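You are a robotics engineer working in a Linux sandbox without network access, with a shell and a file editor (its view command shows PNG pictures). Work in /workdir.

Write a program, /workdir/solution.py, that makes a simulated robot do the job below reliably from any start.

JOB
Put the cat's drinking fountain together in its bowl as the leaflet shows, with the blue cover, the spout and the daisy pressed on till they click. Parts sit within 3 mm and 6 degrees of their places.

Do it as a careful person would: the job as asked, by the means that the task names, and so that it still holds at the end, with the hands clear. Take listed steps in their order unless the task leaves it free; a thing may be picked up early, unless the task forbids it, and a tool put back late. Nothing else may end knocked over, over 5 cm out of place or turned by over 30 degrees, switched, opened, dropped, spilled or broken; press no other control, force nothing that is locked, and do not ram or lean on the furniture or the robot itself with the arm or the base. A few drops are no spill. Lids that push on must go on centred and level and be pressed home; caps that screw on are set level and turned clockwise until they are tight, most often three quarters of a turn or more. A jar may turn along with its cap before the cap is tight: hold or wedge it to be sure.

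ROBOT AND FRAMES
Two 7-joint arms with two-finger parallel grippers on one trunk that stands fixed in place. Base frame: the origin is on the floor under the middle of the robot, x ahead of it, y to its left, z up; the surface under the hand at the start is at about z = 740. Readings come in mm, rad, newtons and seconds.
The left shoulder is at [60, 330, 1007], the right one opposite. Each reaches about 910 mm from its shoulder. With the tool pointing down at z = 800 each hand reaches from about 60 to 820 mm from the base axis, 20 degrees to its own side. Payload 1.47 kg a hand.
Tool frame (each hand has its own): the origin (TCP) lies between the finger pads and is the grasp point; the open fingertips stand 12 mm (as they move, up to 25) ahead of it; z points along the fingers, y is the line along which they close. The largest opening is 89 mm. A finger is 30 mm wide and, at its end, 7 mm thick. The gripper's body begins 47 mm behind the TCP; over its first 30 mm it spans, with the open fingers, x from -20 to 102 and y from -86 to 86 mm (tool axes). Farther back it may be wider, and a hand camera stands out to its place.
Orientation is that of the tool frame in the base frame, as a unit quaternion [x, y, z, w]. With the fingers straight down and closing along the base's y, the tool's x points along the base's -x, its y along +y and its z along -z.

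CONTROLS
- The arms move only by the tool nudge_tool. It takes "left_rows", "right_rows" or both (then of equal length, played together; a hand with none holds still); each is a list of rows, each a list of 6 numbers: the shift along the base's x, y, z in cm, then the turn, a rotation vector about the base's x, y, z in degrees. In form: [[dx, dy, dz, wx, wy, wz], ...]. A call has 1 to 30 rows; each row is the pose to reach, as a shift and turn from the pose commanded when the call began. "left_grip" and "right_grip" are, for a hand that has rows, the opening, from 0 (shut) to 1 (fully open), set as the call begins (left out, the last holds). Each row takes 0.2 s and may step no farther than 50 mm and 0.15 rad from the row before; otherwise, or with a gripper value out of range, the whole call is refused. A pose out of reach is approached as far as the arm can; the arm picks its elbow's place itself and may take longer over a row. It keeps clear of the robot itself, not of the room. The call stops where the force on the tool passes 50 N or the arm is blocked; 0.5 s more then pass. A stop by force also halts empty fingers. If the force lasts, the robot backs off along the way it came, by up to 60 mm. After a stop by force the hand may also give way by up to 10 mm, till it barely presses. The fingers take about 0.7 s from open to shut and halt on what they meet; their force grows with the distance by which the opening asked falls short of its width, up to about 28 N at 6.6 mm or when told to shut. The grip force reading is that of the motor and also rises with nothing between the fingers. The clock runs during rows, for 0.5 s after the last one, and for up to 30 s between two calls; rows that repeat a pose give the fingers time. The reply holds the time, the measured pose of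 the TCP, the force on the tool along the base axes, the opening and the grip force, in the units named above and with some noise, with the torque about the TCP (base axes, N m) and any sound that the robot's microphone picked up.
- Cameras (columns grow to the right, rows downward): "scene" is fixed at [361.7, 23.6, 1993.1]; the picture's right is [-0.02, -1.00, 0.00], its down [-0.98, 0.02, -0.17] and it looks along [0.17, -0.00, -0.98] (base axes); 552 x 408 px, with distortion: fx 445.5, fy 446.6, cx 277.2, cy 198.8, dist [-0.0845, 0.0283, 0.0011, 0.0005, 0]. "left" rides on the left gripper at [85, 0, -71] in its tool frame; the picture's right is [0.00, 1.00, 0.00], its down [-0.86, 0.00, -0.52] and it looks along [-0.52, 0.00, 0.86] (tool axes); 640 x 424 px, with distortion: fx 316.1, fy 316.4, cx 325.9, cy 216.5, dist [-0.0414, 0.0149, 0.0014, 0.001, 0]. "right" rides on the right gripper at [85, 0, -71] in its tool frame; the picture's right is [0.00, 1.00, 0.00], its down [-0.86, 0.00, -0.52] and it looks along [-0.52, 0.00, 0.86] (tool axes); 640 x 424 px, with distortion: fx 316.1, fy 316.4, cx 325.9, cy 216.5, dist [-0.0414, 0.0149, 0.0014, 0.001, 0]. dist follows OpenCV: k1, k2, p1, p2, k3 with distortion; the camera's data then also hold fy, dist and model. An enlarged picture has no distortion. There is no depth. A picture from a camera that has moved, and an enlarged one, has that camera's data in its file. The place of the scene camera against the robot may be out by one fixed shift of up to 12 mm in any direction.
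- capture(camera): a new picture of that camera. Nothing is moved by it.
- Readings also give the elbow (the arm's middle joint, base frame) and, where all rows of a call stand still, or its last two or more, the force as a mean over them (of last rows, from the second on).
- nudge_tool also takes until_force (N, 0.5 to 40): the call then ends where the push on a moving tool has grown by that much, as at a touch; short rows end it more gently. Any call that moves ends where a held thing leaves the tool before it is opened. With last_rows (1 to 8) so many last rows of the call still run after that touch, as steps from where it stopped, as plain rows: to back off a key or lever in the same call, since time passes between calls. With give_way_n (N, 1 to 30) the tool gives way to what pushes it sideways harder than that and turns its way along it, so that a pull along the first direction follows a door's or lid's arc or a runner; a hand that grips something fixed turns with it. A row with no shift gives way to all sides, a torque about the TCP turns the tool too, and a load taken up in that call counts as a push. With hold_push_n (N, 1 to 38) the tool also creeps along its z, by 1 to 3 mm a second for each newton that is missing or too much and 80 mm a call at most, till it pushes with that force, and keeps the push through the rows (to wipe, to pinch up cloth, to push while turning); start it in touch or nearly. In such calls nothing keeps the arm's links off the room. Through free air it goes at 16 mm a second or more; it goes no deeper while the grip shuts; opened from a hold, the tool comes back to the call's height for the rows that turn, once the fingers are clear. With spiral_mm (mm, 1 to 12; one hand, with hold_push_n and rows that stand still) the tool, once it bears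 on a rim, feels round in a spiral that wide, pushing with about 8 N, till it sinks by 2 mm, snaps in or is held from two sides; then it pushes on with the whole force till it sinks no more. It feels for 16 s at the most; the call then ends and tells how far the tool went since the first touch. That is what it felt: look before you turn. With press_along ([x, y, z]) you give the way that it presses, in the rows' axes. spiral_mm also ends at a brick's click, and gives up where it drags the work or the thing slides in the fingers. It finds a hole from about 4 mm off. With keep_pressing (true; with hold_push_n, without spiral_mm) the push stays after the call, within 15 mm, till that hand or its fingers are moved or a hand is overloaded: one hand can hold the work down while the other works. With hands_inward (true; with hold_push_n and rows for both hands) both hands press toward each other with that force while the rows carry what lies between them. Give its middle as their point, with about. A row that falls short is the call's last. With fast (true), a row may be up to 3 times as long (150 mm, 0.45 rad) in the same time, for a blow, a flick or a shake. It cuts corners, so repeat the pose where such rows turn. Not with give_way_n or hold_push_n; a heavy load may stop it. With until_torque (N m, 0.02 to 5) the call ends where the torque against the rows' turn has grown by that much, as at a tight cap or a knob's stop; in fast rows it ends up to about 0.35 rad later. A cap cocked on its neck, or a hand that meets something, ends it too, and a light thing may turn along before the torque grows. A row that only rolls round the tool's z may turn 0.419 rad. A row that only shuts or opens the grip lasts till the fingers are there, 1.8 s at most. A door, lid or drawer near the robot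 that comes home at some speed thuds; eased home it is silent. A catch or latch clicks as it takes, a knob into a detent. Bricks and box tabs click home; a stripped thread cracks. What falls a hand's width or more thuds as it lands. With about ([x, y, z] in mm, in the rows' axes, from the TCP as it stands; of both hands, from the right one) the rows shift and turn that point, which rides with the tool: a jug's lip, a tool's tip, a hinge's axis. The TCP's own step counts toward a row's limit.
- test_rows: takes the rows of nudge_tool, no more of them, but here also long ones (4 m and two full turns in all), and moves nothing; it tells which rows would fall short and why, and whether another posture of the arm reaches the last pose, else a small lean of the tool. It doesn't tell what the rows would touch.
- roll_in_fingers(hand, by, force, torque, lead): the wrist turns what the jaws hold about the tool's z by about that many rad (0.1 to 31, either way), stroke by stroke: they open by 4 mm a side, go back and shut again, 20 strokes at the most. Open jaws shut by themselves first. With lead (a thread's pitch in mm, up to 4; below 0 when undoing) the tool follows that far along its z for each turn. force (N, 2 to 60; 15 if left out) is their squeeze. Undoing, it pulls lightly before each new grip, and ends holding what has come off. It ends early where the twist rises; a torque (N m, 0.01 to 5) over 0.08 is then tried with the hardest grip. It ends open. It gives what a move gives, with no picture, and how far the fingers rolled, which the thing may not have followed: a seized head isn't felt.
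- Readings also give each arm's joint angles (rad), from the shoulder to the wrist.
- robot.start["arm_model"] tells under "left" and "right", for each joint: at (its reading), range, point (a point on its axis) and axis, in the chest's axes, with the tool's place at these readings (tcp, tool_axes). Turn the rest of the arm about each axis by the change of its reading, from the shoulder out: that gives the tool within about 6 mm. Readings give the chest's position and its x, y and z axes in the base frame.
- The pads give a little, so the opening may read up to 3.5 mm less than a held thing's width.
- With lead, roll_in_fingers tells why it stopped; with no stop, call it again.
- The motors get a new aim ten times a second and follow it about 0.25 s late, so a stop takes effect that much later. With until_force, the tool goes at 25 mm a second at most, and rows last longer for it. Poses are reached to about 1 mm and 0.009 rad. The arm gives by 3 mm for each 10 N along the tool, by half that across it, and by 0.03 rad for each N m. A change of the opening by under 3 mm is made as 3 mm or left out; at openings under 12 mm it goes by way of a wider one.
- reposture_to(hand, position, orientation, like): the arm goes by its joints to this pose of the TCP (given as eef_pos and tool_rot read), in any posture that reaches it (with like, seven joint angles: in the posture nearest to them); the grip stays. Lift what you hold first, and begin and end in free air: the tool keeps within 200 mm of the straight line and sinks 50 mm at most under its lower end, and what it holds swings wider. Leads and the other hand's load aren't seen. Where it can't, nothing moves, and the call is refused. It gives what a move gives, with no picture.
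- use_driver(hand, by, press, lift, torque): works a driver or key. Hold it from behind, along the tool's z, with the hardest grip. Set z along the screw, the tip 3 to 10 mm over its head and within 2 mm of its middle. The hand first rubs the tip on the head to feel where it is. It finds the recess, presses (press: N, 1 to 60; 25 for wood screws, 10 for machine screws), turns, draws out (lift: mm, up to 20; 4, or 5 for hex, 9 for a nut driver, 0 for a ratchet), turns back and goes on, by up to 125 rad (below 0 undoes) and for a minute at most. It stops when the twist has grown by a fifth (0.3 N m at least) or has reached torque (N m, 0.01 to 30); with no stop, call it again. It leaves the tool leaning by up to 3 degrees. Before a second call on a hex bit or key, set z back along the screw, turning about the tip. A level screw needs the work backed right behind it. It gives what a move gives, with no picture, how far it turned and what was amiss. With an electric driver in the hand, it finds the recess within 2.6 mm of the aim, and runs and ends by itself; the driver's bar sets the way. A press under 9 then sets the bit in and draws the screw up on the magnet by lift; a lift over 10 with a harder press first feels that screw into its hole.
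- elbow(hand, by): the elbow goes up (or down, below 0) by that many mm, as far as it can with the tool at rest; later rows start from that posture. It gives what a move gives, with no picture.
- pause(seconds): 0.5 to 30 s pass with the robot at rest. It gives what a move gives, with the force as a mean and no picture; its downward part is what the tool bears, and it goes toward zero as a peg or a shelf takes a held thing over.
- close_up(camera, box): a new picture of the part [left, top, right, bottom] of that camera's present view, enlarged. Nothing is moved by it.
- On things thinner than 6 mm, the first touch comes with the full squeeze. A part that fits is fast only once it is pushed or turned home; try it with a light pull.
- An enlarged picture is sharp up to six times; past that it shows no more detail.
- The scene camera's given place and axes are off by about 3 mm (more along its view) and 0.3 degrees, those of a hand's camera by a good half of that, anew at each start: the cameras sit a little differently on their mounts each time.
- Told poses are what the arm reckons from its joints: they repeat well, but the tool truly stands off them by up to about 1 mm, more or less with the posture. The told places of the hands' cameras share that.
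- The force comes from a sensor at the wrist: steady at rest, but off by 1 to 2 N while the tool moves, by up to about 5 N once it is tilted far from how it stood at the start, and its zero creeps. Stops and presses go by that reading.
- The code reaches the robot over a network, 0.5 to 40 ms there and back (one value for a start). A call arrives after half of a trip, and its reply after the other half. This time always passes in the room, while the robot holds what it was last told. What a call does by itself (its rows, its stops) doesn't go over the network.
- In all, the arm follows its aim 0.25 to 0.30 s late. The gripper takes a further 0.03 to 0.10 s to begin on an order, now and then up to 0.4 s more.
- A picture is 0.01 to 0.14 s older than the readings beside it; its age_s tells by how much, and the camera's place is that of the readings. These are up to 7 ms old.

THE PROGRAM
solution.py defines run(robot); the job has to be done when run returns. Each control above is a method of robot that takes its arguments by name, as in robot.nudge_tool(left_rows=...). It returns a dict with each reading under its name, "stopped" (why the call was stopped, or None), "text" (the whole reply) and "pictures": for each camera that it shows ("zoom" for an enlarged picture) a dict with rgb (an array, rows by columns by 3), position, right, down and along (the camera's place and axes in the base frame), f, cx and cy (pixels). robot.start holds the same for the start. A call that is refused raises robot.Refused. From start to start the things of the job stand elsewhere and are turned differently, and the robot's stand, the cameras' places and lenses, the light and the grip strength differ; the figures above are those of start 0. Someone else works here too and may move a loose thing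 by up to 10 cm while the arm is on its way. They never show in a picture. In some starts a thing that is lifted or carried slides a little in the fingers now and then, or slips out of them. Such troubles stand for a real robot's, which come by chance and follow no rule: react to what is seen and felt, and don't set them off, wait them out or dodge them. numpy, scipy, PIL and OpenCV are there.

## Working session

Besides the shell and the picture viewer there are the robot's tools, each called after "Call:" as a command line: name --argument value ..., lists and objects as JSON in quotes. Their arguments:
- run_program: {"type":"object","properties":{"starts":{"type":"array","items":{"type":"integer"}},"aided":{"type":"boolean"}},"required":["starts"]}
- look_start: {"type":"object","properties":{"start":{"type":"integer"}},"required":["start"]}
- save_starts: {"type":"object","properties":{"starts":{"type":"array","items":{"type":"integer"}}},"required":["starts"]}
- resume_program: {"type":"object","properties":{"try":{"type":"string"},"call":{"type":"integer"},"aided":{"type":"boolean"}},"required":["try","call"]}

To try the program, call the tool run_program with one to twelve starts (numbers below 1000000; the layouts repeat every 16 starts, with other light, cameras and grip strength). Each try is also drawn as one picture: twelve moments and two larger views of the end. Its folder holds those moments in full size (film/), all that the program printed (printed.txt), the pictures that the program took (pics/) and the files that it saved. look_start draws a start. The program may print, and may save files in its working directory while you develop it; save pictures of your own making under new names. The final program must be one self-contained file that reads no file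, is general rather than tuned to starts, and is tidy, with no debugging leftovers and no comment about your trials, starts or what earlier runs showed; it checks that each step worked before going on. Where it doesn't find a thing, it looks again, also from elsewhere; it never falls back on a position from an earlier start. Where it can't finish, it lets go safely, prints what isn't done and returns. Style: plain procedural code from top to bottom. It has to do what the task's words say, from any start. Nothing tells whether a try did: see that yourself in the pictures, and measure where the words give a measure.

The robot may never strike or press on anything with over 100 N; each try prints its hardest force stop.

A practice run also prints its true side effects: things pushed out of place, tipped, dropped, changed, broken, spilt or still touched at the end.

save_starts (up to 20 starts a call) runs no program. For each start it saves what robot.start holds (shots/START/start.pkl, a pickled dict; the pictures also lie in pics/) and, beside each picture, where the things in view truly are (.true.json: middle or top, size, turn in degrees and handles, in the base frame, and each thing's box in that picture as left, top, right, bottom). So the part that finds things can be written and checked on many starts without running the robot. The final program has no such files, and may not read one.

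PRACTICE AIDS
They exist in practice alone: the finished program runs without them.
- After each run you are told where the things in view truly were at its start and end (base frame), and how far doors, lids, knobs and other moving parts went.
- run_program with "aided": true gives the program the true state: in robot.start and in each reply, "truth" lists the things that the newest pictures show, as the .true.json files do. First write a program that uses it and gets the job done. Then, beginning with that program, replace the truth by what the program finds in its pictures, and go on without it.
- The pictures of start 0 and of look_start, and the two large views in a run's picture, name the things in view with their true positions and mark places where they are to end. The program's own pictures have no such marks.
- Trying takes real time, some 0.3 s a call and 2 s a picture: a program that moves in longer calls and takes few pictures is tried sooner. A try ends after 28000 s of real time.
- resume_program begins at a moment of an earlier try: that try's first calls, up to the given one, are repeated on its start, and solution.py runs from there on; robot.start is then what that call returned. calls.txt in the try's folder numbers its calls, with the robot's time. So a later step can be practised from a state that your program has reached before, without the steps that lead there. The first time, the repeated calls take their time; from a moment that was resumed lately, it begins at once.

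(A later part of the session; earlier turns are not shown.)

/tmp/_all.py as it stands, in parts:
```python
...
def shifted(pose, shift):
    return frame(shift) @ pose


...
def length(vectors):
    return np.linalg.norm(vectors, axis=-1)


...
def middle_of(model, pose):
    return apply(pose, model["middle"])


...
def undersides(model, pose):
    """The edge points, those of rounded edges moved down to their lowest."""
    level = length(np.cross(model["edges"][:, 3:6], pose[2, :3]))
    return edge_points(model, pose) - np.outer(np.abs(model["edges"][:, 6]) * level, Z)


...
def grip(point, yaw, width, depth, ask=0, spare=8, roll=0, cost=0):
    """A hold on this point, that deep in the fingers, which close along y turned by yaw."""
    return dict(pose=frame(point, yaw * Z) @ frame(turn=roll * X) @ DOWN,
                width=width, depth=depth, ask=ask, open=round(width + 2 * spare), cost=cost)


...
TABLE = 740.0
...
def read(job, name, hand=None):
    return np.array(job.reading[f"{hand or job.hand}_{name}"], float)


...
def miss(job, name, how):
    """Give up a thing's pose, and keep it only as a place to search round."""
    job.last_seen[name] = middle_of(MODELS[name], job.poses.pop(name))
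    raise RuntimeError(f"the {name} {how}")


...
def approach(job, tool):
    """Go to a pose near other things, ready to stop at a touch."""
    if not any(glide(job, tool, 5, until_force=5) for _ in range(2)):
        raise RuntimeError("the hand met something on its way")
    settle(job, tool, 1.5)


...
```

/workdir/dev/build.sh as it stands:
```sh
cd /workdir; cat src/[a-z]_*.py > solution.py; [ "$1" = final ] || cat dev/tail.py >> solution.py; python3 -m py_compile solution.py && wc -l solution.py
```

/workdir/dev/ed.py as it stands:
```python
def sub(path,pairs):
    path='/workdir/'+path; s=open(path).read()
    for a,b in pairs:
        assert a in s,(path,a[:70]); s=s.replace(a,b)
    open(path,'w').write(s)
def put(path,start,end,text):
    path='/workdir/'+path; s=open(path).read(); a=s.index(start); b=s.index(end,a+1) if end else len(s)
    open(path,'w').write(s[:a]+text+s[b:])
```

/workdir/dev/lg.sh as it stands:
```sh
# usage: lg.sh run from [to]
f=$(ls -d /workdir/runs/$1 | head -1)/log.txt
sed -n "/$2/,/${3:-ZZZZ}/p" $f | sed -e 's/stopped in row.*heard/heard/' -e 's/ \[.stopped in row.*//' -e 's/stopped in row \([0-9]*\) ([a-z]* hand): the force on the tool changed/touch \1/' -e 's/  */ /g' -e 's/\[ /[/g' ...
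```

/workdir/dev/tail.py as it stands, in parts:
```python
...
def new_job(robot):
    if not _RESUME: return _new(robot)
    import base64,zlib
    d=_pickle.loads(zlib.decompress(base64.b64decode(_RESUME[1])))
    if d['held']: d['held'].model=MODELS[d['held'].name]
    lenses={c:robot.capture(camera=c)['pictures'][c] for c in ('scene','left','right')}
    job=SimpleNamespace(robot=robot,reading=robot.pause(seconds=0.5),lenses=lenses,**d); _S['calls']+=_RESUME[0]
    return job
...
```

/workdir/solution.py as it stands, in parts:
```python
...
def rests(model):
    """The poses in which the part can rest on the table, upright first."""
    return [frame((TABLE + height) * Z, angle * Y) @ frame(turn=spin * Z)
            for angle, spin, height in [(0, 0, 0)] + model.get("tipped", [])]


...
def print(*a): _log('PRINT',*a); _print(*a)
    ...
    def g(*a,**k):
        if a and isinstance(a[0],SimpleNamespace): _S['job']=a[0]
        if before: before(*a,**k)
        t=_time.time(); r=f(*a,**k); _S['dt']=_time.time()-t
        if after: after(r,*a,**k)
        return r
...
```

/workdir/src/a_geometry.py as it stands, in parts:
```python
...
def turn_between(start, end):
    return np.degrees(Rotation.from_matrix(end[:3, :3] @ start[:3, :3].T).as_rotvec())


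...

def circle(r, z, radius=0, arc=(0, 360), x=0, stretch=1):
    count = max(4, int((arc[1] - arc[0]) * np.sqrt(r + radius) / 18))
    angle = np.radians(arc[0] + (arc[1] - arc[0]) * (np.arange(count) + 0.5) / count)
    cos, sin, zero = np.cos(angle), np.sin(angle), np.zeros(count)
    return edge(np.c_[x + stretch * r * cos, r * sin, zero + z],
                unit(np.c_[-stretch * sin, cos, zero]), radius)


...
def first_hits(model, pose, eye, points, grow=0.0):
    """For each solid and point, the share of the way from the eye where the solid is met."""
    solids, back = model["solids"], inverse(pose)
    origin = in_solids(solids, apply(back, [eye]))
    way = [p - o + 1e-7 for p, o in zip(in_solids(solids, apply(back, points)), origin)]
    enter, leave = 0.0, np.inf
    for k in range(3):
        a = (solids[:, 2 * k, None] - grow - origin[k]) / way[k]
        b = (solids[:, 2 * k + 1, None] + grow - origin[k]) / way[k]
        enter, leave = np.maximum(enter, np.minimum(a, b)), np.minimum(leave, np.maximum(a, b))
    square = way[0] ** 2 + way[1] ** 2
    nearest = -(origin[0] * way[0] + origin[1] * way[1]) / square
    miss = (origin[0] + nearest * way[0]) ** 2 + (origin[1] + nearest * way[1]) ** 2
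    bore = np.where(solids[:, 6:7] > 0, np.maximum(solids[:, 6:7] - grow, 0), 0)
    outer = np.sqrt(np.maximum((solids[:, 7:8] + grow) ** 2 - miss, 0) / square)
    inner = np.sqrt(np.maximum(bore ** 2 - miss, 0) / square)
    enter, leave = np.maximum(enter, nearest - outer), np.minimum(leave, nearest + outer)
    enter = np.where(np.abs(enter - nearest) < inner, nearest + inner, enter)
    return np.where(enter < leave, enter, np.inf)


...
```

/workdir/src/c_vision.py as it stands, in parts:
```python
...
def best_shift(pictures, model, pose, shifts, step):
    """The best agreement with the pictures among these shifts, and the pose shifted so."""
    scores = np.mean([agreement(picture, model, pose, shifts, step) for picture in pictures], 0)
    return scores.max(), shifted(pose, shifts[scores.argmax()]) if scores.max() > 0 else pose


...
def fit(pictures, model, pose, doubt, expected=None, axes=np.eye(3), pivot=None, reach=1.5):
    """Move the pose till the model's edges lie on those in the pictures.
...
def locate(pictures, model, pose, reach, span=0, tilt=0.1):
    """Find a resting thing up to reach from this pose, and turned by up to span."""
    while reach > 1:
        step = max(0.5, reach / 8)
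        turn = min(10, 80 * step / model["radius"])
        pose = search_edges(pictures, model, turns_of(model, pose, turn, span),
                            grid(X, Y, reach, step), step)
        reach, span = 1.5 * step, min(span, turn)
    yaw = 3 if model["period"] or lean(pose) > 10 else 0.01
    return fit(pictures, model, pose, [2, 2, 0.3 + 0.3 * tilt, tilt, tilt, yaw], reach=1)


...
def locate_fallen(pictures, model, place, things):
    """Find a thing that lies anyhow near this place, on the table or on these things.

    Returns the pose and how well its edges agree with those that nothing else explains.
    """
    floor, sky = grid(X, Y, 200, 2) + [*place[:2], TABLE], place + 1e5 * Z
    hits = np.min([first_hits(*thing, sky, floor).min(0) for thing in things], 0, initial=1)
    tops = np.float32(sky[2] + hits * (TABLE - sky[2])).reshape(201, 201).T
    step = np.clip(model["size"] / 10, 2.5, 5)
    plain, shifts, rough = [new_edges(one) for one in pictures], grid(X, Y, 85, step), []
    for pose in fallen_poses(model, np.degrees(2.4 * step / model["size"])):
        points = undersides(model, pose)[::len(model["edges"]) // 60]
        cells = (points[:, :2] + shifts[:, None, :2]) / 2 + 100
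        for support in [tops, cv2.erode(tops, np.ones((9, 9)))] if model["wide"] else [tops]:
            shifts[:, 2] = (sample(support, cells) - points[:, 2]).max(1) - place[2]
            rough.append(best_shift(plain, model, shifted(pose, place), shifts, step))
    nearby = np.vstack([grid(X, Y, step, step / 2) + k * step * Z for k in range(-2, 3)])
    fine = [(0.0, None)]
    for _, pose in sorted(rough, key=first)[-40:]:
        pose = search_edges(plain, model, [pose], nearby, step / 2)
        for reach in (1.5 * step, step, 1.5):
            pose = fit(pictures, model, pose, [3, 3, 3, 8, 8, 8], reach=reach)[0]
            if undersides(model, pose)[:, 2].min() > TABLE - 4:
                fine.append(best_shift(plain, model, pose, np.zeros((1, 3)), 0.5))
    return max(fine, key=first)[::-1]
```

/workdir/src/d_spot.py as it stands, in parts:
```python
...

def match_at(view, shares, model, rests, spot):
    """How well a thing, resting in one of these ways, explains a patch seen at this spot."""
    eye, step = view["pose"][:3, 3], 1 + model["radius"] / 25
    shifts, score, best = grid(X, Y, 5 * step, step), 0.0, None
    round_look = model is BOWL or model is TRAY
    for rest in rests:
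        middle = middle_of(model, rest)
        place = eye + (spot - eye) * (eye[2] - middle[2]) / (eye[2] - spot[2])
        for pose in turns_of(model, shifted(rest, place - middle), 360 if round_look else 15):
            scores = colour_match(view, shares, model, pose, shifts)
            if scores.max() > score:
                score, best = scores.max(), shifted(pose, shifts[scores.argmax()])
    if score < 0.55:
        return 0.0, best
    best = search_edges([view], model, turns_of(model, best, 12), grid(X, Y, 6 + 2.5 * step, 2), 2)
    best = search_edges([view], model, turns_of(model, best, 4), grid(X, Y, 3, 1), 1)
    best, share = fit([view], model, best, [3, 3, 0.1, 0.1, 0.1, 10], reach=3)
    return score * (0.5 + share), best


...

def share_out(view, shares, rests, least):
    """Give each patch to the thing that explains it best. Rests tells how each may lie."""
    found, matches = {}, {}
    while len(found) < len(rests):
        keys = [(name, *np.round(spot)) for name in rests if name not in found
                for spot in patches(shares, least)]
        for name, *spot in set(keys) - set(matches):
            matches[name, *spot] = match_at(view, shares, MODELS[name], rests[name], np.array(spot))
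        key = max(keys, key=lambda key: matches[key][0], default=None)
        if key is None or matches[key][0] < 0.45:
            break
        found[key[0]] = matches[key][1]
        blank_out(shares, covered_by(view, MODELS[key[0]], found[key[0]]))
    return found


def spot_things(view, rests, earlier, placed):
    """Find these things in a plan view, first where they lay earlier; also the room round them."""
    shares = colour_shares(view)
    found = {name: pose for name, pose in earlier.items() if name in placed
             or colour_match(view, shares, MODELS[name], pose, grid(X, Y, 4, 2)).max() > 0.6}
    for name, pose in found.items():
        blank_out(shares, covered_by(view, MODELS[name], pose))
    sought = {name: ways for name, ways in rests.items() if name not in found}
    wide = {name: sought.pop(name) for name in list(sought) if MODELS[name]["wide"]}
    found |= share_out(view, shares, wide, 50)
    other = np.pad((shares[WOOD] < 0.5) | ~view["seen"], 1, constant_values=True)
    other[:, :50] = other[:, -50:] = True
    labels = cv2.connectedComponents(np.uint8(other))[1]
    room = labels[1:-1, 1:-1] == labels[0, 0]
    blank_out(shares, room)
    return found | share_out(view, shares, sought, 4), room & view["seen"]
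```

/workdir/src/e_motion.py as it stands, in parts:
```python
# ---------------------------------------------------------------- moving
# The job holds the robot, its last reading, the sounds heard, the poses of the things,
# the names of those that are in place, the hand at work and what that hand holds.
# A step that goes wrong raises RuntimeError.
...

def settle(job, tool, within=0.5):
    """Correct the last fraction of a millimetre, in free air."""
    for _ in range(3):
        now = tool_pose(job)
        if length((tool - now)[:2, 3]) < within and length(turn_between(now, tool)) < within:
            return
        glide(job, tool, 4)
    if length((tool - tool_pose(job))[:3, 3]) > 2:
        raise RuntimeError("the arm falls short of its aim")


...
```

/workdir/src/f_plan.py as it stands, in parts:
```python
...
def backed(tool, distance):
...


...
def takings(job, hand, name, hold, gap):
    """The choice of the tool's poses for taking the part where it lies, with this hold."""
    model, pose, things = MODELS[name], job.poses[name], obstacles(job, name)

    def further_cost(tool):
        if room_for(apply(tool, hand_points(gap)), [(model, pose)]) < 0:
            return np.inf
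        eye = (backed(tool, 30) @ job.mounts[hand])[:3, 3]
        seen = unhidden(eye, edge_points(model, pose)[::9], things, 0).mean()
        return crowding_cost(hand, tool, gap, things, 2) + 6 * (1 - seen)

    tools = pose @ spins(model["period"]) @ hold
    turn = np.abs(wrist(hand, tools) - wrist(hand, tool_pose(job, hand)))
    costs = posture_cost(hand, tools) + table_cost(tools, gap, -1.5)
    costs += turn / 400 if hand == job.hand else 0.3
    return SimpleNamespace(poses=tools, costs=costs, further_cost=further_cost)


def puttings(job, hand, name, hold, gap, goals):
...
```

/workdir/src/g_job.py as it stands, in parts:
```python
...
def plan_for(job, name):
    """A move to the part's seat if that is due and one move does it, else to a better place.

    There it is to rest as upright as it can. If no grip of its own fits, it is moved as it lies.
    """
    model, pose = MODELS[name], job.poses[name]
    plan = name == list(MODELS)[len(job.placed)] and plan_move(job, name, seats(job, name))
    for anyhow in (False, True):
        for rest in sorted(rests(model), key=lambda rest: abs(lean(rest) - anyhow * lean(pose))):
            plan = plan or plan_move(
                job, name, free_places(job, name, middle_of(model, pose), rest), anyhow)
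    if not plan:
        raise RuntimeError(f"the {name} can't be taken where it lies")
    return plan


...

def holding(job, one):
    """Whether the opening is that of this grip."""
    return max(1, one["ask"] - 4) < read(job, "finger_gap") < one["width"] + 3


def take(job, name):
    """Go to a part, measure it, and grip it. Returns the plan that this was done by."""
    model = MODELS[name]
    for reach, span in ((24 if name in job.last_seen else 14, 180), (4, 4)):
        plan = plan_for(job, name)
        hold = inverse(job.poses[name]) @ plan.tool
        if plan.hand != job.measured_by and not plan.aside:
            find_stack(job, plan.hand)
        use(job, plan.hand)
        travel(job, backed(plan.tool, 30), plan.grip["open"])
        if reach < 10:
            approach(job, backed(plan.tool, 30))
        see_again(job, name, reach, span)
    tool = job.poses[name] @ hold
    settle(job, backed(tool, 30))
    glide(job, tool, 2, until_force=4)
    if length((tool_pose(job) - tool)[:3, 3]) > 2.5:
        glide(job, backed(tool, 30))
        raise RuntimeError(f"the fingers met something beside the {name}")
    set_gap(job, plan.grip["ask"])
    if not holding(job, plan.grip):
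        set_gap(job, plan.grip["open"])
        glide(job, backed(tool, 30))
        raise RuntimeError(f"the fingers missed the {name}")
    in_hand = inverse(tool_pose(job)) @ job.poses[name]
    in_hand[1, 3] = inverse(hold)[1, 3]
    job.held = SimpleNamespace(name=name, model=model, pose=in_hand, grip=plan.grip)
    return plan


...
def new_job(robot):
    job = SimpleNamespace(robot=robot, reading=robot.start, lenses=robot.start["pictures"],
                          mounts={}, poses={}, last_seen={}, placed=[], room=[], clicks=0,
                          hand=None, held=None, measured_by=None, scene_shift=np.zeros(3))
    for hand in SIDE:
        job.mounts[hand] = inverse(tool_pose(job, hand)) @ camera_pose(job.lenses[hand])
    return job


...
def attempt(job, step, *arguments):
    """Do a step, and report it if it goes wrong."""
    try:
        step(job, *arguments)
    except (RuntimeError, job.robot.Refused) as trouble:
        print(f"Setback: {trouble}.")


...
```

```bash
cd /workdir && python3 - <<'EOF'
exec(open('dev/ed.py').read())
sub('src/c_vision.py',[('''    """Find a resting thing up to reach from this pose, and turned by up to span."""
''','''    """Find a resting thing up to reach from this pose, and turned by up to span.

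    Through a lens that is a little off, a wide thing seems nearer or farther than it is.
    Where its height is known, it is then fitted freely and slid back along the line of sight.
    """
'''),
('''    return fit(pictures, model, pose, [2, 2, 0.3 + 0.3 * tilt, tilt, tilt, yaw], reach=1)
''','''    seen, share = fit(pictures, model, pose, [2, 2, 0.3 + 0.3 * tilt, tilt, tilt, yaw], reach=1)
    if model["wide"] and tilt < 1 and share < 0.65:
        free = fit(pictures, model, pose, [3, 3, 3, tilt, tilt, yaw], reach=5)[0]
        free, better = fit(pictures, model, free, [2, 2, 2, tilt, tilt, yaw])
        sight = middle_of(model, free) - pictures[0]["pose"][:3, 3]
        if better > share + 0.1:
            return shifted(free, sight * (pose - free)[2, 3] / sight[2]), better
    return seen, share
'''),
('''            if undersides(model, pose)[:, 2].min() > TABLE - 4:
                fine.append(best_shift(plain, model, pose, np.zeros((1, 3)), 0.5))
    return max(fine, key=first)[::-1]''','''            sunk = max(0, TABLE - undersides(model, pose)[:, 2].min())
            if sunk < 6:
                agree = best_shift(plain, model, pose, np.zeros((1, 3)), 0.5)[0]
                fine.append((agree, shifted(pose, sunk * Z)))
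    return max(fine, key=first)[::-1]''')])
sub('src/f_plan.py',[('''    costs += turn / 400 if hand == job.hand else 0.3
''','''    costs += turn / 400 if hand == job.hand else 0.3
    for tried in job.tried:
        costs += 3 * (length(((tools - tried) @ job.mounts[hand])[:, :3, 3]) < 35)
'''),
('''    """The choice of the tool's poses for taking the part where it lies, with this hold."""
''','''    """The choice of the tool's poses for taking the part where it lies, with this hold.

    Poses like those that were just tried in vain cost more.
    """
''')])
sub('src/g_job.py',[('''        raise RuntimeError(f"the {name} can't be taken where it lies")
''','''        miss(job, name, "can't be taken where it seems to lie")
'''),
('''def holding(job, one):
    """Whether the opening is that of this grip."""
    return max(1, one["ask"] - 4) < read(job, "finger_gap") < one["width"] + 3


''',''),
('''        if reach < 10:
            approach(job, backed(plan.tool, 30))
''','''        if reach < 10:
            job.tried.append(plan.tool)
            approach(job, backed(plan.tool, 30))
'''),
('''    if not holding(job, plan.grip):
''','''    if not max(1, plan.grip["ask"] - 4) < read(job, "finger_gap") < plan.grip["open"] - 3:
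'''),
('''    job.held = SimpleNamespace(name=name, model=model, pose=in_hand, grip=plan.grip)
''','''    job.held, job.tried = SimpleNamespace(name=name, model=model, pose=in_hand, grip=plan.grip), []
'''),
('''mounts={}, poses={}, last_seen={}, placed=[], room=[], clicks=0,
''','''mounts={}, poses={}, last_seen={}, placed=[], room=[], tried=[], clicks=0,
''')])
sub('dev/tail.py',[("    if d['held']: d['held'].model","    d.setdefault('tried',[])\n    if d['held']: d['held'].model")])
EOF
grep -n "tried\|SimpleNamespace(" dev/t_plan.py dev/t_tip2.py | cut -c1-200; cat dev/resume.sh; sh dev/resume.sh 031_start107 591
```

```text
dev/t_plan.py:5:    job=SimpleNamespace(reading=dict(d['start']),poses={},placed=['bowl'],room=[],hand=None,held=None,mounts=dict(left=NOM,right=NOM))
dev/t_tip2.py:15:        job=SimpleNamespace(**vars(base)); job.poses=dict(base.poses); job.placed=['bowl']; t=time.time()
# usage: resume.sh run call [extra.py]
cd /workdir; sh dev/build.sh; python3 -c "
import base64,zlib,sys
print('_RESUME=',(int('$2'),base64.b64encode(zlib.compress(open('runs/$1/state$2.pkl','rb').read())).decode()))" >> solution.py; [ -z "$3" ] || cat $3 >> solution.py
1796 solution.py
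```

Call:
resume_program --try "031_start107" --call 591 --aided true

```text
start 107: the program ran to its end; ended at 1245 s after 95 calls; force stops 0; side effects: none; picture: runs/032_start107/film.png
truly, at the start (base frame, mm): cordless pump motor middle [534.0, -140.0, 756.0], turned 12.0 degrees; pump rotor middle [669.0, 163.0, 753.0], turned 146.0 degrees; foam ring middle [442.0, 38.0, 749.0], turned 179.0 degrees; filter tray middle [743.0, 326.0, 753.0], turned 96.0 degrees; carbon filter middle [534.0, 424.0, 752.0], turned -50.0 degrees; carbon filter middle [522.0, -313.0, 752.0], turned -115.0 degrees; drinking dish middle [865.0, -377.0, 748.0], turned 172.0 degrees; rotor cover middle [543.0, 130.0, 753.0], turned 174.0 degrees; riser spout middle [684.0, -168.0, 779.0], turned -110.0 degrees; plastic daisy middle [770.0, 88.0, 754.0], turned 169.0 degrees; fountain bowl middle [630.0, 0.0, 785.0], turned -90.0 degrees
truly, at the end (base frame, mm): drinking dish middle [631.0, 2.0, 838.0], turned 173.0 degrees; riser spout middle [630.0, 1.0, 832.0], turned -82.0 degrees; plastic daisy middle [630.0, 1.0, 875.0], turned -151.0 degrees
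The fountain is together.
```

```bash
cd /workdir; sh dev/lg.sh 032_start107 "PART dish" "PART daisy"; sed -i 's/placed=\[.bowl.\],room=\[\],/placed=["bowl"],room=[],tried=[],last_seen={},/' dev/t_plan.py; ls runs/031_start109/state*; sh dev/resume.sh 031_start109 122
```

```text
 1072 PART dish call 595 real 846
 1072 plan 0.3s dish right final grip 1 w 4 13 [796.5 -304.8 769.4] beta 43 tilt 22 far 604 -> [630 -1 830.]
 1076 measure dish #1 q 0.84 n 511 [865.2 -376.8 739.5] yaw 0.0 lean 0.1 moved [-2.4 -0.9 -0.5] | true d [0.2 0.2] z 740.0 yaw 172.0 tilt 0
 1076 plan 0.3s dish right final grip 1 w 4 13 [794.1 -305.7 768.9] beta 43 tilt 22 far 601 -> [630 -1 830.]
 1085 measure dish #2 q 0.49 n 417 #3 q 0.74 n 414 #4 q 0.74 n 414 [864.3 -375.3 740 ] yaw 0.0 lean 0.0 moved [-0.9 1.5 0 ] | true d [-0.7 1.7] z 740.0 yaw 172.0 til
 1093 took dish gap 3.6 in hand [-0.8 82.3 65.4]
 1100 held #5 q 0.20 n 344 #6 q 0.72 n 380 #7 q 0.71 n 380 moved [0.7 -3.5 10.6] [3.9 0.2 -0.2] gap 4.0 | true d [1.6 -3.9] z 875.0 yaw 174.0 tilt 4
 1110 held #8 q 0.64 n 381 #9 q 0.65 n 379 #10 q 0.66 n 379 moved [0 -0.6 0.7] [0.6 0.1 0 ] gap 4.0 | true d [1.6 -2.4] z 915.0 yaw 173.0 tilt 1
 1119 held #11 q 0.73 n 379 #12 q 0.72 n 378 #13 q 0.72 n 378 moved [0 -0.4 0.4] [0.4 0 0 ] gap 4.0 | true d [2.1 -2.4] z 879.0 yaw 173.0 tilt 1
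 1124 held #14 q 0.74 n 356 #15 q 0.74 n 356 #16 q 0.74 n 356 moved [0 -0.2 0.3] [0.2 0 0 ] gap 4.0 | true d [2.2 -3 ] z 864.0 yaw 173.0 tilt 1
 1128 measure spout #17 q 0.93 n 85 [632.1 0.3 792.8] yaw 29.3 lean 0.0 moved [2 1.5 -0.2] | true d [1.1 0.3] z 793.0 yaw -81.0 tilt 0
 1140 lowered to -2.1 off [0.3 0.5] F [0.3 -0.6 -1.4]
 1140 eased True -2.1
 1148 measure spout #18 q 0.71 n 171 [632.3 2 792.9] yaw 29.3 lean 0.0 moved [0.2 1.7 -0.1] | true d [1.3 0 ] z 793.0 yaw -81.0 tilt 1
 1149 measure dish #19 q 0.89 n 441 [632 2.5 828.3] yaw -0.7 lean 0.0 moved [-0.2 0.5 -1.7] | true d [1 -0.5] z 830.0 yaw 173.0 tilt 0
 1149 PART daisy call 637 real 957
runs/031_start109/state122.pkl
runs/031_start109/state143.pkl
runs/031_start109/state156.pkl
runs/031_start109/state169.pkl
runs/031_start109/state183.pkl
runs/031_start109/state19.pkl
runs/031_start109/state195.pkl
runs/031_start109/state210.pkl
runs/031_start109/state223.pkl
runs/031_start109/state237.pkl
runs/031_start109/state250.pkl
runs/031_start109/state264.pkl
runs/031_start109/state277.pkl
runs/031_start109/state36.pkl
runs/031_start109/state82.pkl
runs/031_start109/state9.pkl
runs/031_start109/state93.pkl
1796 solution.py
```

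Call:
resume_program --try "031_start109" --call 122 --aided true

```text
start 109: the program ran to its end; ended at 1057 s after 451 calls; force stops 0; side effects: none; picture: runs/033_start109/film.png
truly, at the start (base frame, mm): cordless pump motor middle [388.0, 91.0, 756.0], turned -67.0 degrees; pump rotor middle [808.0, 3.0, 753.0], turned 138.0 degrees; foam ring middle [796.0, -140.0, 749.0], turned 32.0 degrees; filter tray middle [733.0, 253.0, 753.0], turned 176.0 degrees; carbon filter middle [558.0, 144.0, 752.0], turned -6.0 degrees; carbon filter middle [437.0, -350.0, 752.0], turned 7.0 degrees; drinking dish middle [693.0, -440.0, 748.0], turned 36.0 degrees; rotor cover middle [477.0, 4.0, 753.0], turned 48.0 degrees; riser spout middle [655.0, -224.0, 779.0], turned -77.0 degrees; plastic daisy middle [557.0, -249.0, 754.0], turned 40.0 degrees; fountain bowl middle [630.0, -100.0, 785.0], turned -90.0 degrees
truly, at the end (base frame, mm): drinking dish middle [631.0, -99.0, 838.0], turned 65.0 degrees; plastic daisy middle [631.0, -99.0, 875.0], turned 29.0 degrees
The fountain is together.
```

```bash
cd /workdir; sh dev/lg.sh 033_start109 "PART rotor" "PART foam" | grep -E "plan|took|eased|PART|PRINT" | cut -c1-120; sh dev/build.sh
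```

```text
 218 PART rotor call 126 real 155
 224 plan 5.4s rotor left STAGE77 grip 2 w 10.9 27 [827.8 6.9 769.6] beta 10 tilt 35 far 636 -> [426 10 745.]
 242 plan 5.4s rotor left STAGE77 grip 2 w 10.9 27 [827.7 5.5 769.4] beta 10 tilt 35 far 636 -> [426 10 745.]
 262 took rotor gap 20.0 in hand [-16.5 -0 18.8]
 287 PART rotor call 153 real 230
 287 plan 3.2s rotor right final grip 1 w 20 36 [410 -17.4 769.4] beta 18 tilt 55 far 268 -> [630 -98 762.]
 311 plan 3.2s rotor right final grip 1 w 20 36 [410.2 -16.8 769.2] beta 18 tilt 55 far 268 -> [630 -98 762.]
 331 took rotor gap 20.0 in hand [-1.1 0 40.4]
 360 eased True 8.2
 370 PART cover call 194 real 309
 370 plan 7.5s cover right STAGE90 grip 0 w 29.6 46 [526.8 -163.4 771.8] beta 32 tilt 18 far 402 -> [420 -134 755.]
 384 plan 8.9s cover left final grip 0 w 29.6 46 [523.7 -156.7 769.9] beta -104 tilt 8 far 590 -> [630 -99 778.]
 426 took cover gap 30.0 in hand [-4.4 0 31.4]
 461 eased True 1.9
 504 PART foam ring call 253 real 447
1796 solution.py
```

Call:
run_program --starts '[112,113,114,115,120,121,122,123]' --aided true

```text
start 112: the program ran to its end; ended at 838 s after 500 calls; force stops 0; side effects: none; picture: runs/034_start112/film.png
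truly, at the start (base frame, mm): cordless pump motor middle [555.0, 206.0, 756.0], turned 174.0 degrees; pump rotor middle [425.0, -96.0, 753.0], turned -178.0 degrees; foam ring middle [462.0, 99.0, 749.0], turned -107.0 degrees; filter tray middle [768.0, 250.0, 753.0], turned 12.0 degrees; carbon filter middle [575.0, 386.0, 752.0], turned 163.0 degrees; carbon filter middle [486.0, -357.0, 752.0], turned -124.0 degrees; drinking dish middle [839.0, -380.0, 748.0], turned 30.0 degrees; rotor cover middle [490.0, -96.0, 753.0], turned 33.0 degrees; riser spout middle [569.0, -146.0, 779.0], turned -101.0 degrees; plastic daisy middle [836.0, -29.0, 754.0], turned 122.0 degrees; fountain bowl middle [630.0, 0.0, 785.0], turned -90.0 degrees
truly, at the end (base frame, mm): cordless pump motor middle [631.0, 0.0, 764.0], turned 90.0 degrees; pump rotor middle [630.0, -1.0, 775.0], turned -146.0 degrees; foam ring middle [631.0, -1.0, 787.0], turned -107.0 degrees; filter tray middle [631.0, -1.0, 813.0], turned 91.0 degrees; carbon filter middle [630.0, 41.0, 815.0], turned 91.0 degrees; carbon filter middle [632.0, -43.0, 815.0], turned -89.0 degrees; drinking dish middle [630.0, 1.0, 838.0], turned 29.0 degrees; rotor cover middle [631.0, 0.0, 792.0], turned 17.0 degrees; riser spout middle [631.0, 0.0, 832.0], turned -86.0 degrees; plastic daisy middle [631.0, 0.0, 875.0], turned 91.0 degrees
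Setback: the dish slipped out of the fingers.
Setback: the dish slipped out of the fingers.
The fountain is together.

start 113: the program ran to its end; ended at 791 s after 466 calls; force stops 0; side effects: none; picture: runs/034_start113/film.png
truly, at the start (base frame, mm): cordless pump motor middle [435.0, -12.0, 756.0], turned -124.0 degrees; pump rotor middle [570.0, 207.0, 753.0], turned -173.0 degrees; foam ring middle [465.0, -128.0, 749.0], turned 32.0 degrees; filter tray middle [732.0, 307.0, 753.0], turned -95.0 degrees; carbon filter middle [368.0, 253.0, 752.0], turned -97.0 degrees; carbon filter middle [506.0, -360.0, 752.0], turned 146.0 degrees; drinking dish middle [751.0, -349.0, 748.0], turned 91.0 degrees; rotor cover middle [814.0, -72.0, 753.0], turned -102.0 degrees; riser spout middle [751.0, -51.0, 779.0], turned -56.0 degrees; plastic daisy middle [707.0, 162.0, 754.0], turned -147.0 degrees; fountain bowl middle [630.0, 0.0, 785.0], turned -90.0 degrees
truly, at the end (base frame, mm): cordless pump motor middle [630.0, 0.0, 764.0], turned -91.0 degrees; pump rotor middle [631.0, 1.0, 775.0], turned 144.0 degrees; foam ring middle [630.0, -1.0, 787.0], turned 15.0 degrees; filter tray middle [630.0, 0.0, 813.0], turned -91.0 degrees; carbon filter middle [630.0, -42.0, 815.0], turned -91.0 degrees; carbon filter middle [632.0, 43.0, 815.0], turned 89.0 degrees; drinking dish middle [631.0, -1.0, 838.0], turned 135.0 degrees; plastic daisy middle [630.0, 0.0, 875.0], turned 149.0 degrees
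The fountain is together.

start 114: the program ran to its end; ended at 831 s after 480 calls; force stops 0; side effects: none; picture: runs/034_start114/film.png
truly, at the start (base frame, mm): cordless pump motor middle [478.0, -19.0, 756.0], turned -91.0 degrees; pump rotor middle [800.0, 94.0, 753.0], turned -105.0 degrees; foam ring middle [486.0, -134.0, 749.0], turned 83.0 degrees; filter tray middle [795.0, 249.0, 753.0], turned -12.0 degrees; carbon filter middle [534.0, 219.0, 752.0], turned -46.0 degrees; carbon filter middle [398.0, -314.0, 752.0], turned -95.0 degrees; drinking dish middle [701.0, -494.0, 748.0], turned -106.0 degrees; rotor cover middle [769.0, 14.0, 753.0], turned -177.0 degrees; riser spout middle [540.0, -222.0, 779.0], turned -115.0 degrees; plastic daisy middle [619.0, -284.0, 754.0], turned 73.0 degrees; fountain bowl middle [630.0, -50.0, 785.0], turned -90.0 degrees
truly, at the end (base frame, mm): cordless pump motor middle [629.0, -50.0, 764.0], turned -90.0 degrees; pump rotor middle [630.0, -50.0, 775.0], turned -90.0 degrees; foam ring middle [629.0, -50.0, 787.0], turned 99.0 degrees; filter tray middle [630.0, -50.0, 813.0], turned -89.0 degrees; carbon filter middle [630.0, -8.0, 815.0], turned 90.0 degrees; drinking dish middle [630.0, -51.0, 838.0], turned -75.0 degrees; rotor cover middle [629.0, -50.0, 792.0], turned 153.0 degrees; riser spout middle [629.0, -50.0, 832.0], turned -84.0 degrees; plastic daisy middle [629.0, -50.0, 875.0], turned 90.0 degrees
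The fountain is together.

start 115: the program ran to its end; ended at 771 s after 444 calls; force stops 0; side effects: none; picture: runs/034_start115/film.png
truly, at the start (base frame, mm): cordless pump motor middle [724.0, 83.0, 756.0], turned 92.0 degrees; pump rotor middle [582.0, 83.0, 753.0], turned -11.0 degrees; foam ring middle [451.0, 99.0, 749.0], turned -78.0 degrees; filter tray middle [846.0, 248.0, 753.0], turned -95.0 degrees; carbon filter middle [498.0, 232.0, 752.0], turned 93.0 degrees; carbon filter middle [387.0, -248.0, 752.0], turned -104.0 degrees; drinking dish middle [740.0, -508.0, 748.0], turned 83.0 degrees; rotor cover middle [473.0, -122.0, 753.0], turned -15.0 degrees; riser spout middle [657.0, -228.0, 779.0], turned -115.0 degrees; plastic daisy middle [774.0, -64.0, 754.0], turned 112.0 degrees; fountain bowl middle [630.0, -100.0, 785.0], turned -90.0 degrees
truly, at the end (base frame, mm): cordless pump motor middle [630.0, -100.0, 764.0], turned 90.0 degrees; pump rotor middle [630.0, -100.0, 775.0], turned -32.0 degrees; foam ring middle [630.0, -99.0, 787.0], turned -122.0 degrees; filter tray middle [630.0, -100.0, 813.0], turned -91.0 degrees; carbon filter middle [631.0, -58.0, 815.0], turned 88.0 degrees; carbon filter middle [630.0, -142.0, 815.0], turned -91.0 degrees; drinking dish middle [630.0, -100.0, 838.0], turned 127.0 degrees; rotor cover middle [630.0, -100.0, 792.0], turned -29.0 degrees; riser spout middle [630.0, -100.0, 832.0], turned -39.0 degrees; plastic daisy middle [630.0, -100.0, 875.0], turned 89.0 degrees
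The fountain is together.

start 120: the program ran to its end; ended at 867 s after 493 calls; force stops 0; side effects: none; picture: runs/034_start120/film.png
truly, at the start (base frame, mm): cordless pump motor middle [622.0, 360.0, 756.0], turned -98.0 degrees; pump rotor middle [525.0, -115.0, 753.0], turned -63.0 degrees; foam ring middle [543.0, -199.0, 749.0], turned 171.0 degrees; filter tray middle [795.0, 262.0, 753.0], turned 93.0 degrees; carbon filter middle [457.0, 39.0, 752.0], turned -180.0 degrees; carbon filter middle [461.0, -357.0, 752.0], turned -167.0 degrees; drinking dish middle [710.0, -440.0, 748.0], turned -121.0 degrees; rotor cover middle [591.0, 194.0, 753.0], turned -27.0 degrees; riser spout middle [721.0, -191.0, 779.0], turned -60.0 degrees; plastic daisy middle [824.0, -59.0, 754.0], turned -113.0 degrees; fountain bowl middle [680.0, -50.0, 785.0], turned -90.0 degrees
truly, at the end (base frame, mm): cordless pump motor middle [679.0, -51.0, 764.0], turned -90.0 degrees; pump rotor middle [679.0, -52.0, 775.0], turned -30.0 degrees; foam ring middle [679.0, -52.0, 787.0], turned 157.0 degrees; filter tray middle [679.0, -51.0, 813.0], turned 91.0 degrees; carbon filter middle [678.0, -8.0, 815.0], turned 91.0 degrees; carbon filter middle [681.0, -93.0, 815.0], turned -89.0 degrees; drinking dish middle [680.0, -52.0, 838.0], turned -75.0 degrees; rotor cover middle [679.0, -51.0, 792.0], turned -41.0 degrees; riser spout middle [679.0, -51.0, 832.0], turned -45.0 degrees; plastic daisy middle [679.0, -51.0, 875.0], turned -148.0 degrees
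Setback: the second filter slipped out of the fingers.
The fountain is together.

start 121: the program ran to its end; ended at 781 s after 472 calls; force stops 0; side effects: none; picture: runs/034_start121/film.png
truly, at the start (base frame, mm): cordless pump motor middle [716.0, 192.0, 756.0], turned -54.0 degrees; pump rotor middle [481.0, 356.0, 753.0], turned 164.0 degrees; foam ring middle [823.0, -106.0, 749.0], turned -103.0 degrees; filter tray middle [808.0, 339.0, 753.0], turned 83.0 degrees; carbon filter middle [440.0, 69.0, 752.0], turned 169.0 degrees; carbon filter middle [490.0, -274.0, 752.0], turned -50.0 degrees; drinking dish middle [733.0, -278.0, 748.0], turned 78.0 degrees; rotor cover middle [486.0, 217.0, 753.0], turned 37.0 degrees; riser spout middle [638.0, -131.0, 779.0], turned -66.0 degrees; plastic daisy middle [565.0, -91.0, 754.0], turned 177.0 degrees; fountain bowl middle [630.0, 50.0, 785.0], turned -90.0 degrees
truly, at the end (base frame, mm): cordless pump motor middle [629.0, 50.0, 764.0], turned -90.0 degrees; pump rotor middle [629.0, 50.0, 775.0], turned 151.0 degrees; foam ring middle [630.0, 50.0, 787.0], turned -87.0 degrees; filter tray middle [630.0, 50.0, 813.0], turned 91.0 degrees; carbon filter middle [630.0, 92.0, 815.0], turned 90.0 degrees; carbon filter middle [631.0, 8.0, 815.0], turned -90.0 degrees; drinking dish middle [630.0, 50.0, 838.0], turned 109.0 degrees; rotor cover middle [629.0, 50.0, 792.0], turned 34.0 degrees; riser spout middle [629.0, 50.0, 832.0], turned -50.0 degrees; plastic daisy middle [629.0, 50.0, 875.0], turned -89.0 degrees
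Setback: the cover is no longer where it was.
The fountain is together.

start 122: the program ran to its end; ended at 743 s after 443 calls; force stops 0; side effects: none; picture: runs/034_start122/film.png
truly, at the start (base frame, mm): cordless pump motor middle [364.0, 338.0, 756.0], turned 150.0 degrees; pump rotor middle [460.0, 135.0, 753.0], turned -130.0 degrees; foam ring middle [477.0, 45.0, 749.0], turned 62.0 degrees; filter tray middle [733.0, 398.0, 753.0], turned 36.0 degrees; carbon filter middle [512.0, 386.0, 752.0], turned 30.0 degrees; carbon filter middle [443.0, -281.0, 752.0], turned -170.0 degrees; drinking dish middle [695.0, -283.0, 748.0], turned -167.0 degrees; rotor cover middle [842.0, 82.0, 753.0], turned -58.0 degrees; riser spout middle [767.0, 2.0, 779.0], turned -96.0 degrees; plastic daisy middle [578.0, -86.0, 754.0], turned -166.0 degrees; fountain bowl middle [630.0, 100.0, 785.0], turned -90.0 degrees
truly, at the end (base frame, mm): cordless pump motor middle [630.0, 99.0, 764.0], turned 89.0 degrees; pump rotor middle [630.0, 99.0, 775.0], turned -150.0 degrees; foam ring middle [630.0, 98.0, 787.0], turned 89.0 degrees; filter tray middle [630.0, 99.0, 813.0], turned 91.0 degrees; carbon filter middle [631.0, 56.0, 815.0], turned -89.0 degrees; carbon filter middle [629.0, 142.0, 815.0], turned 91.0 degrees; drinking dish middle [630.0, 98.0, 838.0], turned -122.0 degrees; rotor cover middle [630.0, 99.0, 792.0], turned -60.0 degrees; riser spout middle [630.0, 99.0, 832.0], turned -86.0 degrees; plastic daisy middle [630.0, 99.0, 875.0], turned -149.0 degrees
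The fountain is together.

start 123: the program ran to its end; ended at 823 s after 471 calls; force stops 0; side effects: none; picture: runs/034_start123/film.png
truly, at the start (base frame, mm): cordless pump motor middle [534.0, -140.0, 756.0], turned 12.0 degrees; pump rotor middle [669.0, 163.0, 753.0], turned 146.0 degrees; foam ring middle [442.0, 38.0, 749.0], turned 179.0 degrees; filter tray middle [743.0, 326.0, 753.0], turned 96.0 degrees; carbon filter middle [534.0, 424.0, 752.0], turned -50.0 degrees; carbon filter middle [522.0, -313.0, 752.0], turned -115.0 degrees; drinking dish middle [865.0, -377.0, 748.0], turned 172.0 degrees; rotor cover middle [543.0, 130.0, 753.0], turned 174.0 degrees; riser spout middle [684.0, -168.0, 779.0], turned -110.0 degrees; plastic daisy middle [770.0, 88.0, 754.0], turned 169.0 degrees; fountain bowl middle [630.0, 0.0, 785.0], turned -90.0 degrees
truly, at the end (base frame, mm): cordless pump motor middle [630.0, -1.0, 764.0], turned 90.0 degrees; pump rotor middle [631.0, -1.0, 775.0], turned 90.0 degrees; foam ring middle [630.0, -1.0, 787.0], turned 136.0 degrees; filter tray middle [631.0, -1.0, 813.0], turned 91.0 degrees; carbon filter middle [631.0, 42.0, 815.0], turned 91.0 degrees; drinking dish middle [629.0, 0.0, 838.0], turned -127.0 degrees; rotor cover middle [630.0, -1.0, 792.0], turned 114.0 degrees; riser spout middle [630.0, -1.0, 832.0], turned -79.0 degrees; plastic daisy middle [630.0, -1.0, 875.0], turned -150.0 degrees
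The fountain is together.
```

```bash
cd /workdir; python3 dev/stat.py 034; sh dev/lg.sh 034_start112 "PART dish" "PART daisy" | grep -vE "survey" | cut -c1-150 | head -30; for d in runs/034*; do echo $d $(grep -c "true carbon.* 815" $d/log.txt) $(grep END $d/log.txt | sed 's/.*\] //'); done
```

```text
LOWER
   motor -0.4 -0.5 0.6 -0.0 -0.5 -0.5 0.6 -0.1
   rotor 15.2>6.3 5.3 6.6 5.2 5.9 4.6 5.7 14.8>4.6
   cover 1.7 1.9 1.6 1.8 1.5 2.1 1.6 2.3
   foam ring -0.6 0.1 -0.6 -0.8 -0.2 -1.4 -0.7 0.6
   spout 2.7 1.8 1.9 1.9 10.9>2.2 1.3 1.6 2.3
   tray 0.0 0.6 0.3 0.6 0.0 0.4 0.5 0.4
   first filter 2.5 1.9 1.0 1.5 2.0 2.1 1.1 2.3
   second filter 1.0 1.6 1.4 1.6 1.1 0.9 1.2 1.2
   dish 1.4 1.5 0.5 0.4 0.6 1.1 22.8/2.0 0.4
   daisy 1.7 1.4 1.2 0.9 1.8 1.0 2.9 1.8
SNAP
   cover 18.7 18.6 25.3 16.2 16.9 20.1 21.8 20.6
   spout 18.2 26.2 24.0 15.7 15.3 24.6 16.0 15.9
   daisy 22.5 18.4 24.9 29.3 30.7 18.7 21.0 20.5
WEAK
WEAKHELD
   motor start112#11:0.61
SLID
   motor start112@73:[0.4 0.  3.4][ 0.2  1.  -0.2]
   tray start122@389:[-1.3 -0.1  5.9][ 0.  -7.  -0.1]
   dish start122@627:[ 0.2  3.2 -6.9][-4.6  0.1 -0. ]
   daisy start122@690:[ 0.7 -0.1 -0.2][ 0.2  0.6 -3.2]
 601 PART dish call 368 real 680
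 601 plan 0.4s dish right final grip 1 w 4 13 [768.6 -310.9 769.3] beta 43 tilt 22 far 575 -> [630 -1 830.]
 615 measure tray #131 q 0.93 n 588 [631.7 0.6 800.2] yaw 91.2 lean 0.1 moved [1 3 0.2] | true d [0.7 1.6] z 800.0 yaw 91.0 tilt 0
 620 measure dish #132 q 0.73 n 511 [841.5 -378.1 740.3] yaw 0.0 lean 0.1 moved [1.7 3.9 0.3] | true d [2.5 1.9] z 740.0 yaw 30.0 tilt 0
 620 plan 0.4s dish right final grip 1 w 4 13 [770.3 -307 769.6] beta 43 tilt 22 far 577 -> [631 2 830.]
 628 measure dish #133 q 0.68 n 419 [841 -378.7 740.7] yaw -0.0 lean 0.2 moved [-0.4 -0.6 0.7] | true d [2 1.3] z 740.0 yaw 30.0 tilt 0
 635 took dish gap 4.8 in hand [0.5 82.3 64.7]
 635 reply [769.8, -307.6, 887.5] F [0.6, -0.1, 0.3] gap 0.0 the held thing left the tool; the commanded []
 638 PRINT Setback: the dish slipped out of the fingers.
 638 PART dish call 383 real 711
 645 plan 0.3s dish right final grip 1 w 4 13 [774.7 -276.8 769.3] beta 26 tilt 22 far 606 -> [631 2 830.]
 653 measure dish #134 q 0.77 n 511 #135 q 0.81 n 511 [826.8 -360 740.6] yaw -0.0 lean 0.2 moved [1.8 4 0.6] | true d [1.8 2 ] z 740.0 yaw 27.0 tilt 0
 653 plan 0.3s dish right final grip 1 w 4 13 [776.4 -272.9 770.1] beta 25 tilt 22 far 608 -> [631 2 830.]
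 661 measure dish #136 q 0.71 n 414 [826.3 -361 740.7] yaw -0.0 lean 0.2 moved [-0.5 -1 0.7] | true d [1.3 1 ] z 740.0 yaw 27.0 tilt 0
 668 took dish gap 4.8 in hand [0.3 82.3 64.8]
 668 reply [776.0, -273.6, 842.5] F [0.4, 0.4, 0.4] gap 0.0 the held thing left the tool; the commanded []
 670 PRINT Setback: the dish slipped out of the fingers.
 670 PART dish call 402 real 741
 678 plan 0.3s dish right final grip 1 w 4 13 [758.4 -296.3 769.4] beta 42 tilt 22 far 567 -> [631 2 830.]
 686 measure dish #137 q 0.72 n 511 #138 q 0.76 n 511 [831.3 -363.2 740.9] yaw -0.0 lean 0.4 moved [1.8 4.3 0.9] | true d [2.2 1.8] z 740.0 yaw 28.0 t
 686 plan 0.3s dish right final grip 1 w 4 13 [760 -292.1 770.1] beta 42 tilt 22 far 568 -> [631 2 830.]
 694 measure dish #139 q 0.51 n 410 #140 q 0.66 n 410 #141 q 0.68 n 411 [831.3 -365.4 740 ] yaw -0.0 lean 0.2 moved [0 -2.3 0 ] | true d [2.3 -0.4] z 
 701 took dish gap 4.8 in hand [-0.7 82.3 64.6]
 708 held #142 q 0.79 n 332 #143 q 0.82 n 334 #144 q 0.82 n 334 moved [1.3 0.2 -0.7] [-0.3 0.2 -0.6] gap 4.8 | true d [1 0.5] z 891.0 yaw 28.0 tilt 0
 716 held #145 q 0.74 n 333 #146 q 0.77 n 333 #147 q 0.77 n 333 moved [0.2 -0.3 0 ] [0.3 0.1 -0.1] gap 4.8 | true d [1.4 0.8] z 915.0 yaw 29.0 tilt 0
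 724 held #148 q 0.79 n 335 #149 q 0.80 n 332 #150 q 0.80 n 332 moved [0.2 -0.3 -0.2] [0.2 0.2 -0 ] gap 4.8 | true d [1.2 1.1] z 876.0 yaw 29.0 tilt 0
 729 held #151 q 0.77 n 306 #152 q 0.76 n 306 #153 q 0.76 n 306 moved [0.1 -0.1 -0.1] [0.1 0 -0.1] gap 4.8 | true d [0.4 1 ] z 860.0 yaw 29.0 tilt 1
 732 measure spout #154 q 0.38 n 89 None moved 
 742 reply [559.1, 71.9, 859.0] F [0.1, -0.3, 0.8] gap 4.8 touch; the commanded pose now lies on the ro []
 744 lowered to 1.4 off [-0.1 0.4] F [0.1 -0.3 0.8]
runs/034_start112 2 3
runs/034_start113 2 3
runs/034_start114 2 3
runs/034_start115 2 3
runs/034_start120 2 3
runs/034_start121 2 3
runs/034_start122 2 3
runs/034_start123 2 3
```

```bash
cd /workdir && python3 - <<'EOF'
exec(open('dev/ed.py').read())
sub('src/g_job.py',[('except (RuntimeError, job.robot.Refused) as trouble:','except (RuntimeError, ValueError, job.robot.Refused) as trouble:')])
sub('src/e_motion.py',[('''# The job holds the robot, its last reading, the sounds heard, the poses of the things,
''','''# The job holds the robot, its last reading, the clicks heard, the poses of the things,
''')])
EOF
sh dev/build.sh final; awk 'length>100{print FILENAME": "FNR": "length}' solution.py
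python3 - <<'EOF'
import ast,builtins,collections
src=open('/workdir/solution.py').read(); t=ast.parse(src)
loads=collections.Counter(n.id for n in ast.walk(t) if isinstance(n,ast.Name) and isinstance(n.ctx,ast.Load))
top=set()
for n in t.body:
    if isinstance(n,ast.FunctionDef): top.add(n.name)
    elif isinstance(n,ast.Assign): top|={m.id for m in ast.walk(n) if isinstance(m,ast.Name) and isinstance(m.ctx,ast.Store)}
    elif isinstance(n,(ast.Import,ast.ImportFrom)): top|={a.asname or a.name for a in n.names}
print('unused top',[n for n in top if not loads[n]])
for f in t.body:
    if isinstance(f,ast.FunctionDef):
        st={m.id for m in ast.walk(f) if isinstance(m,ast.Name) and isinstance(m.ctx,ast.Store)}|{a.arg for a in ast.walk(f) if isinstance(a,ast.arg)}|{g.name for g in ast.walk(f) if isinstance(g,ast.FunctionDef) and g is not f}|{h.name for h in ast.walk(f) if isinstance(h,ast.ExceptHandler)}
        ld={m.id for m in ast.walk(f) if isinstance(m,ast.Name) and isinstance(m.ctx,ast.Load)}
        if st-ld-{'_'}: print(f.name,'unused',st-ld-{'_'})
        if ld-st-top-set(dir(builtins)): print(f.name,'UNDEFINED',ld-st-top-set(dir(builtins)))
        sh=(st&top)
        if sh: print(f.name,'shadows',sh)
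EOF
grep -nE "truth|open\(|pickle|start [0-9]|debug" solution.py
```

```text
1697 solution.py
unused top ['run']
tube shadows {'yaw'}
box shadows {'yaw'}
circle shadows {'z', 'x', 'stretch'}
in_solids shadows {'z', 'y', 'x'}
clearance shadows {'z', 'y', 'x'}
first_hits shadows {'miss'}
pair shadows {'x'}
fingers shadows {'z', 'y'}
grip shadows {'yaw'}
outline shadows {'side'}
locate shadows {'yaw'}
plan_view shadows {'y', 'x'}
footprint shadows {'side'}
match_at shadows {'rests'}
share_out shadows {'rests'}
spot_things shadows {'rests'}
camera_bearing shadows {'z', 'x'}
settle shadows {'within'}
pinches shadows {'yaw'}
holds shadows {'side'}
leaflet shadows {'z'}
survey shadows {'y', 'x'}
find shadows {'y', 'x'}
ease_in shadows {'side'}
```

```bash
cd /workdir && python3 - <<'EOF'
exec(open('dev/ed.py').read())
sub('src/a_geometry.py',[('x=0, stretch=1):','x=0, oval=1):'),('x + stretch * r * cos','x + oval * r * cos'),('-stretch * sin','-oval * sin'),
('    miss = (origin[0]','    aside = (origin[0]'),('** 2 - miss, 0)','** 2 - aside, 0)')])
sub('src/d_spot.py',[('def match_at(view, shares, model, rests, spot):','def match_at(view, shares, model, ways, spot):'),('for rest in rests:','for rest in ways:'),
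('def share_out(view, shares, rests, least):','def share_out(view, shares, ways, least):'),('Rests tells how each may lie.','Ways tells how each may lie.'),
('len(found) < len(rests)','len(found) < len(ways)'),('for name in rests if name not in found\n','for name in ways if name not in found\n'),('MODELS[name], rests[name],','MODELS[name], ways[name],'),
('def spot_things(view, rests, earlier, placed):','def spot_things(view, ways, earlier, placed):'),('{name: ways for name, ways in rests.items() if name not in found}','{name: ways[name] for name in ways if name not in found}')])
sub('src/e_motion.py',[('def settle(job, tool, within=0.5):','def settle(job, tool, margin=0.5):'),('< within and length(turn_between(now, tool)) < within:','< margin and length(turn_between(now, tool)) < margin:')])
EOF
grep -n "rests\b" src/d_spot.py; grep -n "stretch=\|within=" src/*.py; sh dev/build.sh final; awk 'length>100{print FILENAME": "FNR": "length}' solution.py; python3 -B -c "import solution"; cp solution.py keep/solution_035.py
```

```text
1697 solution.py
```

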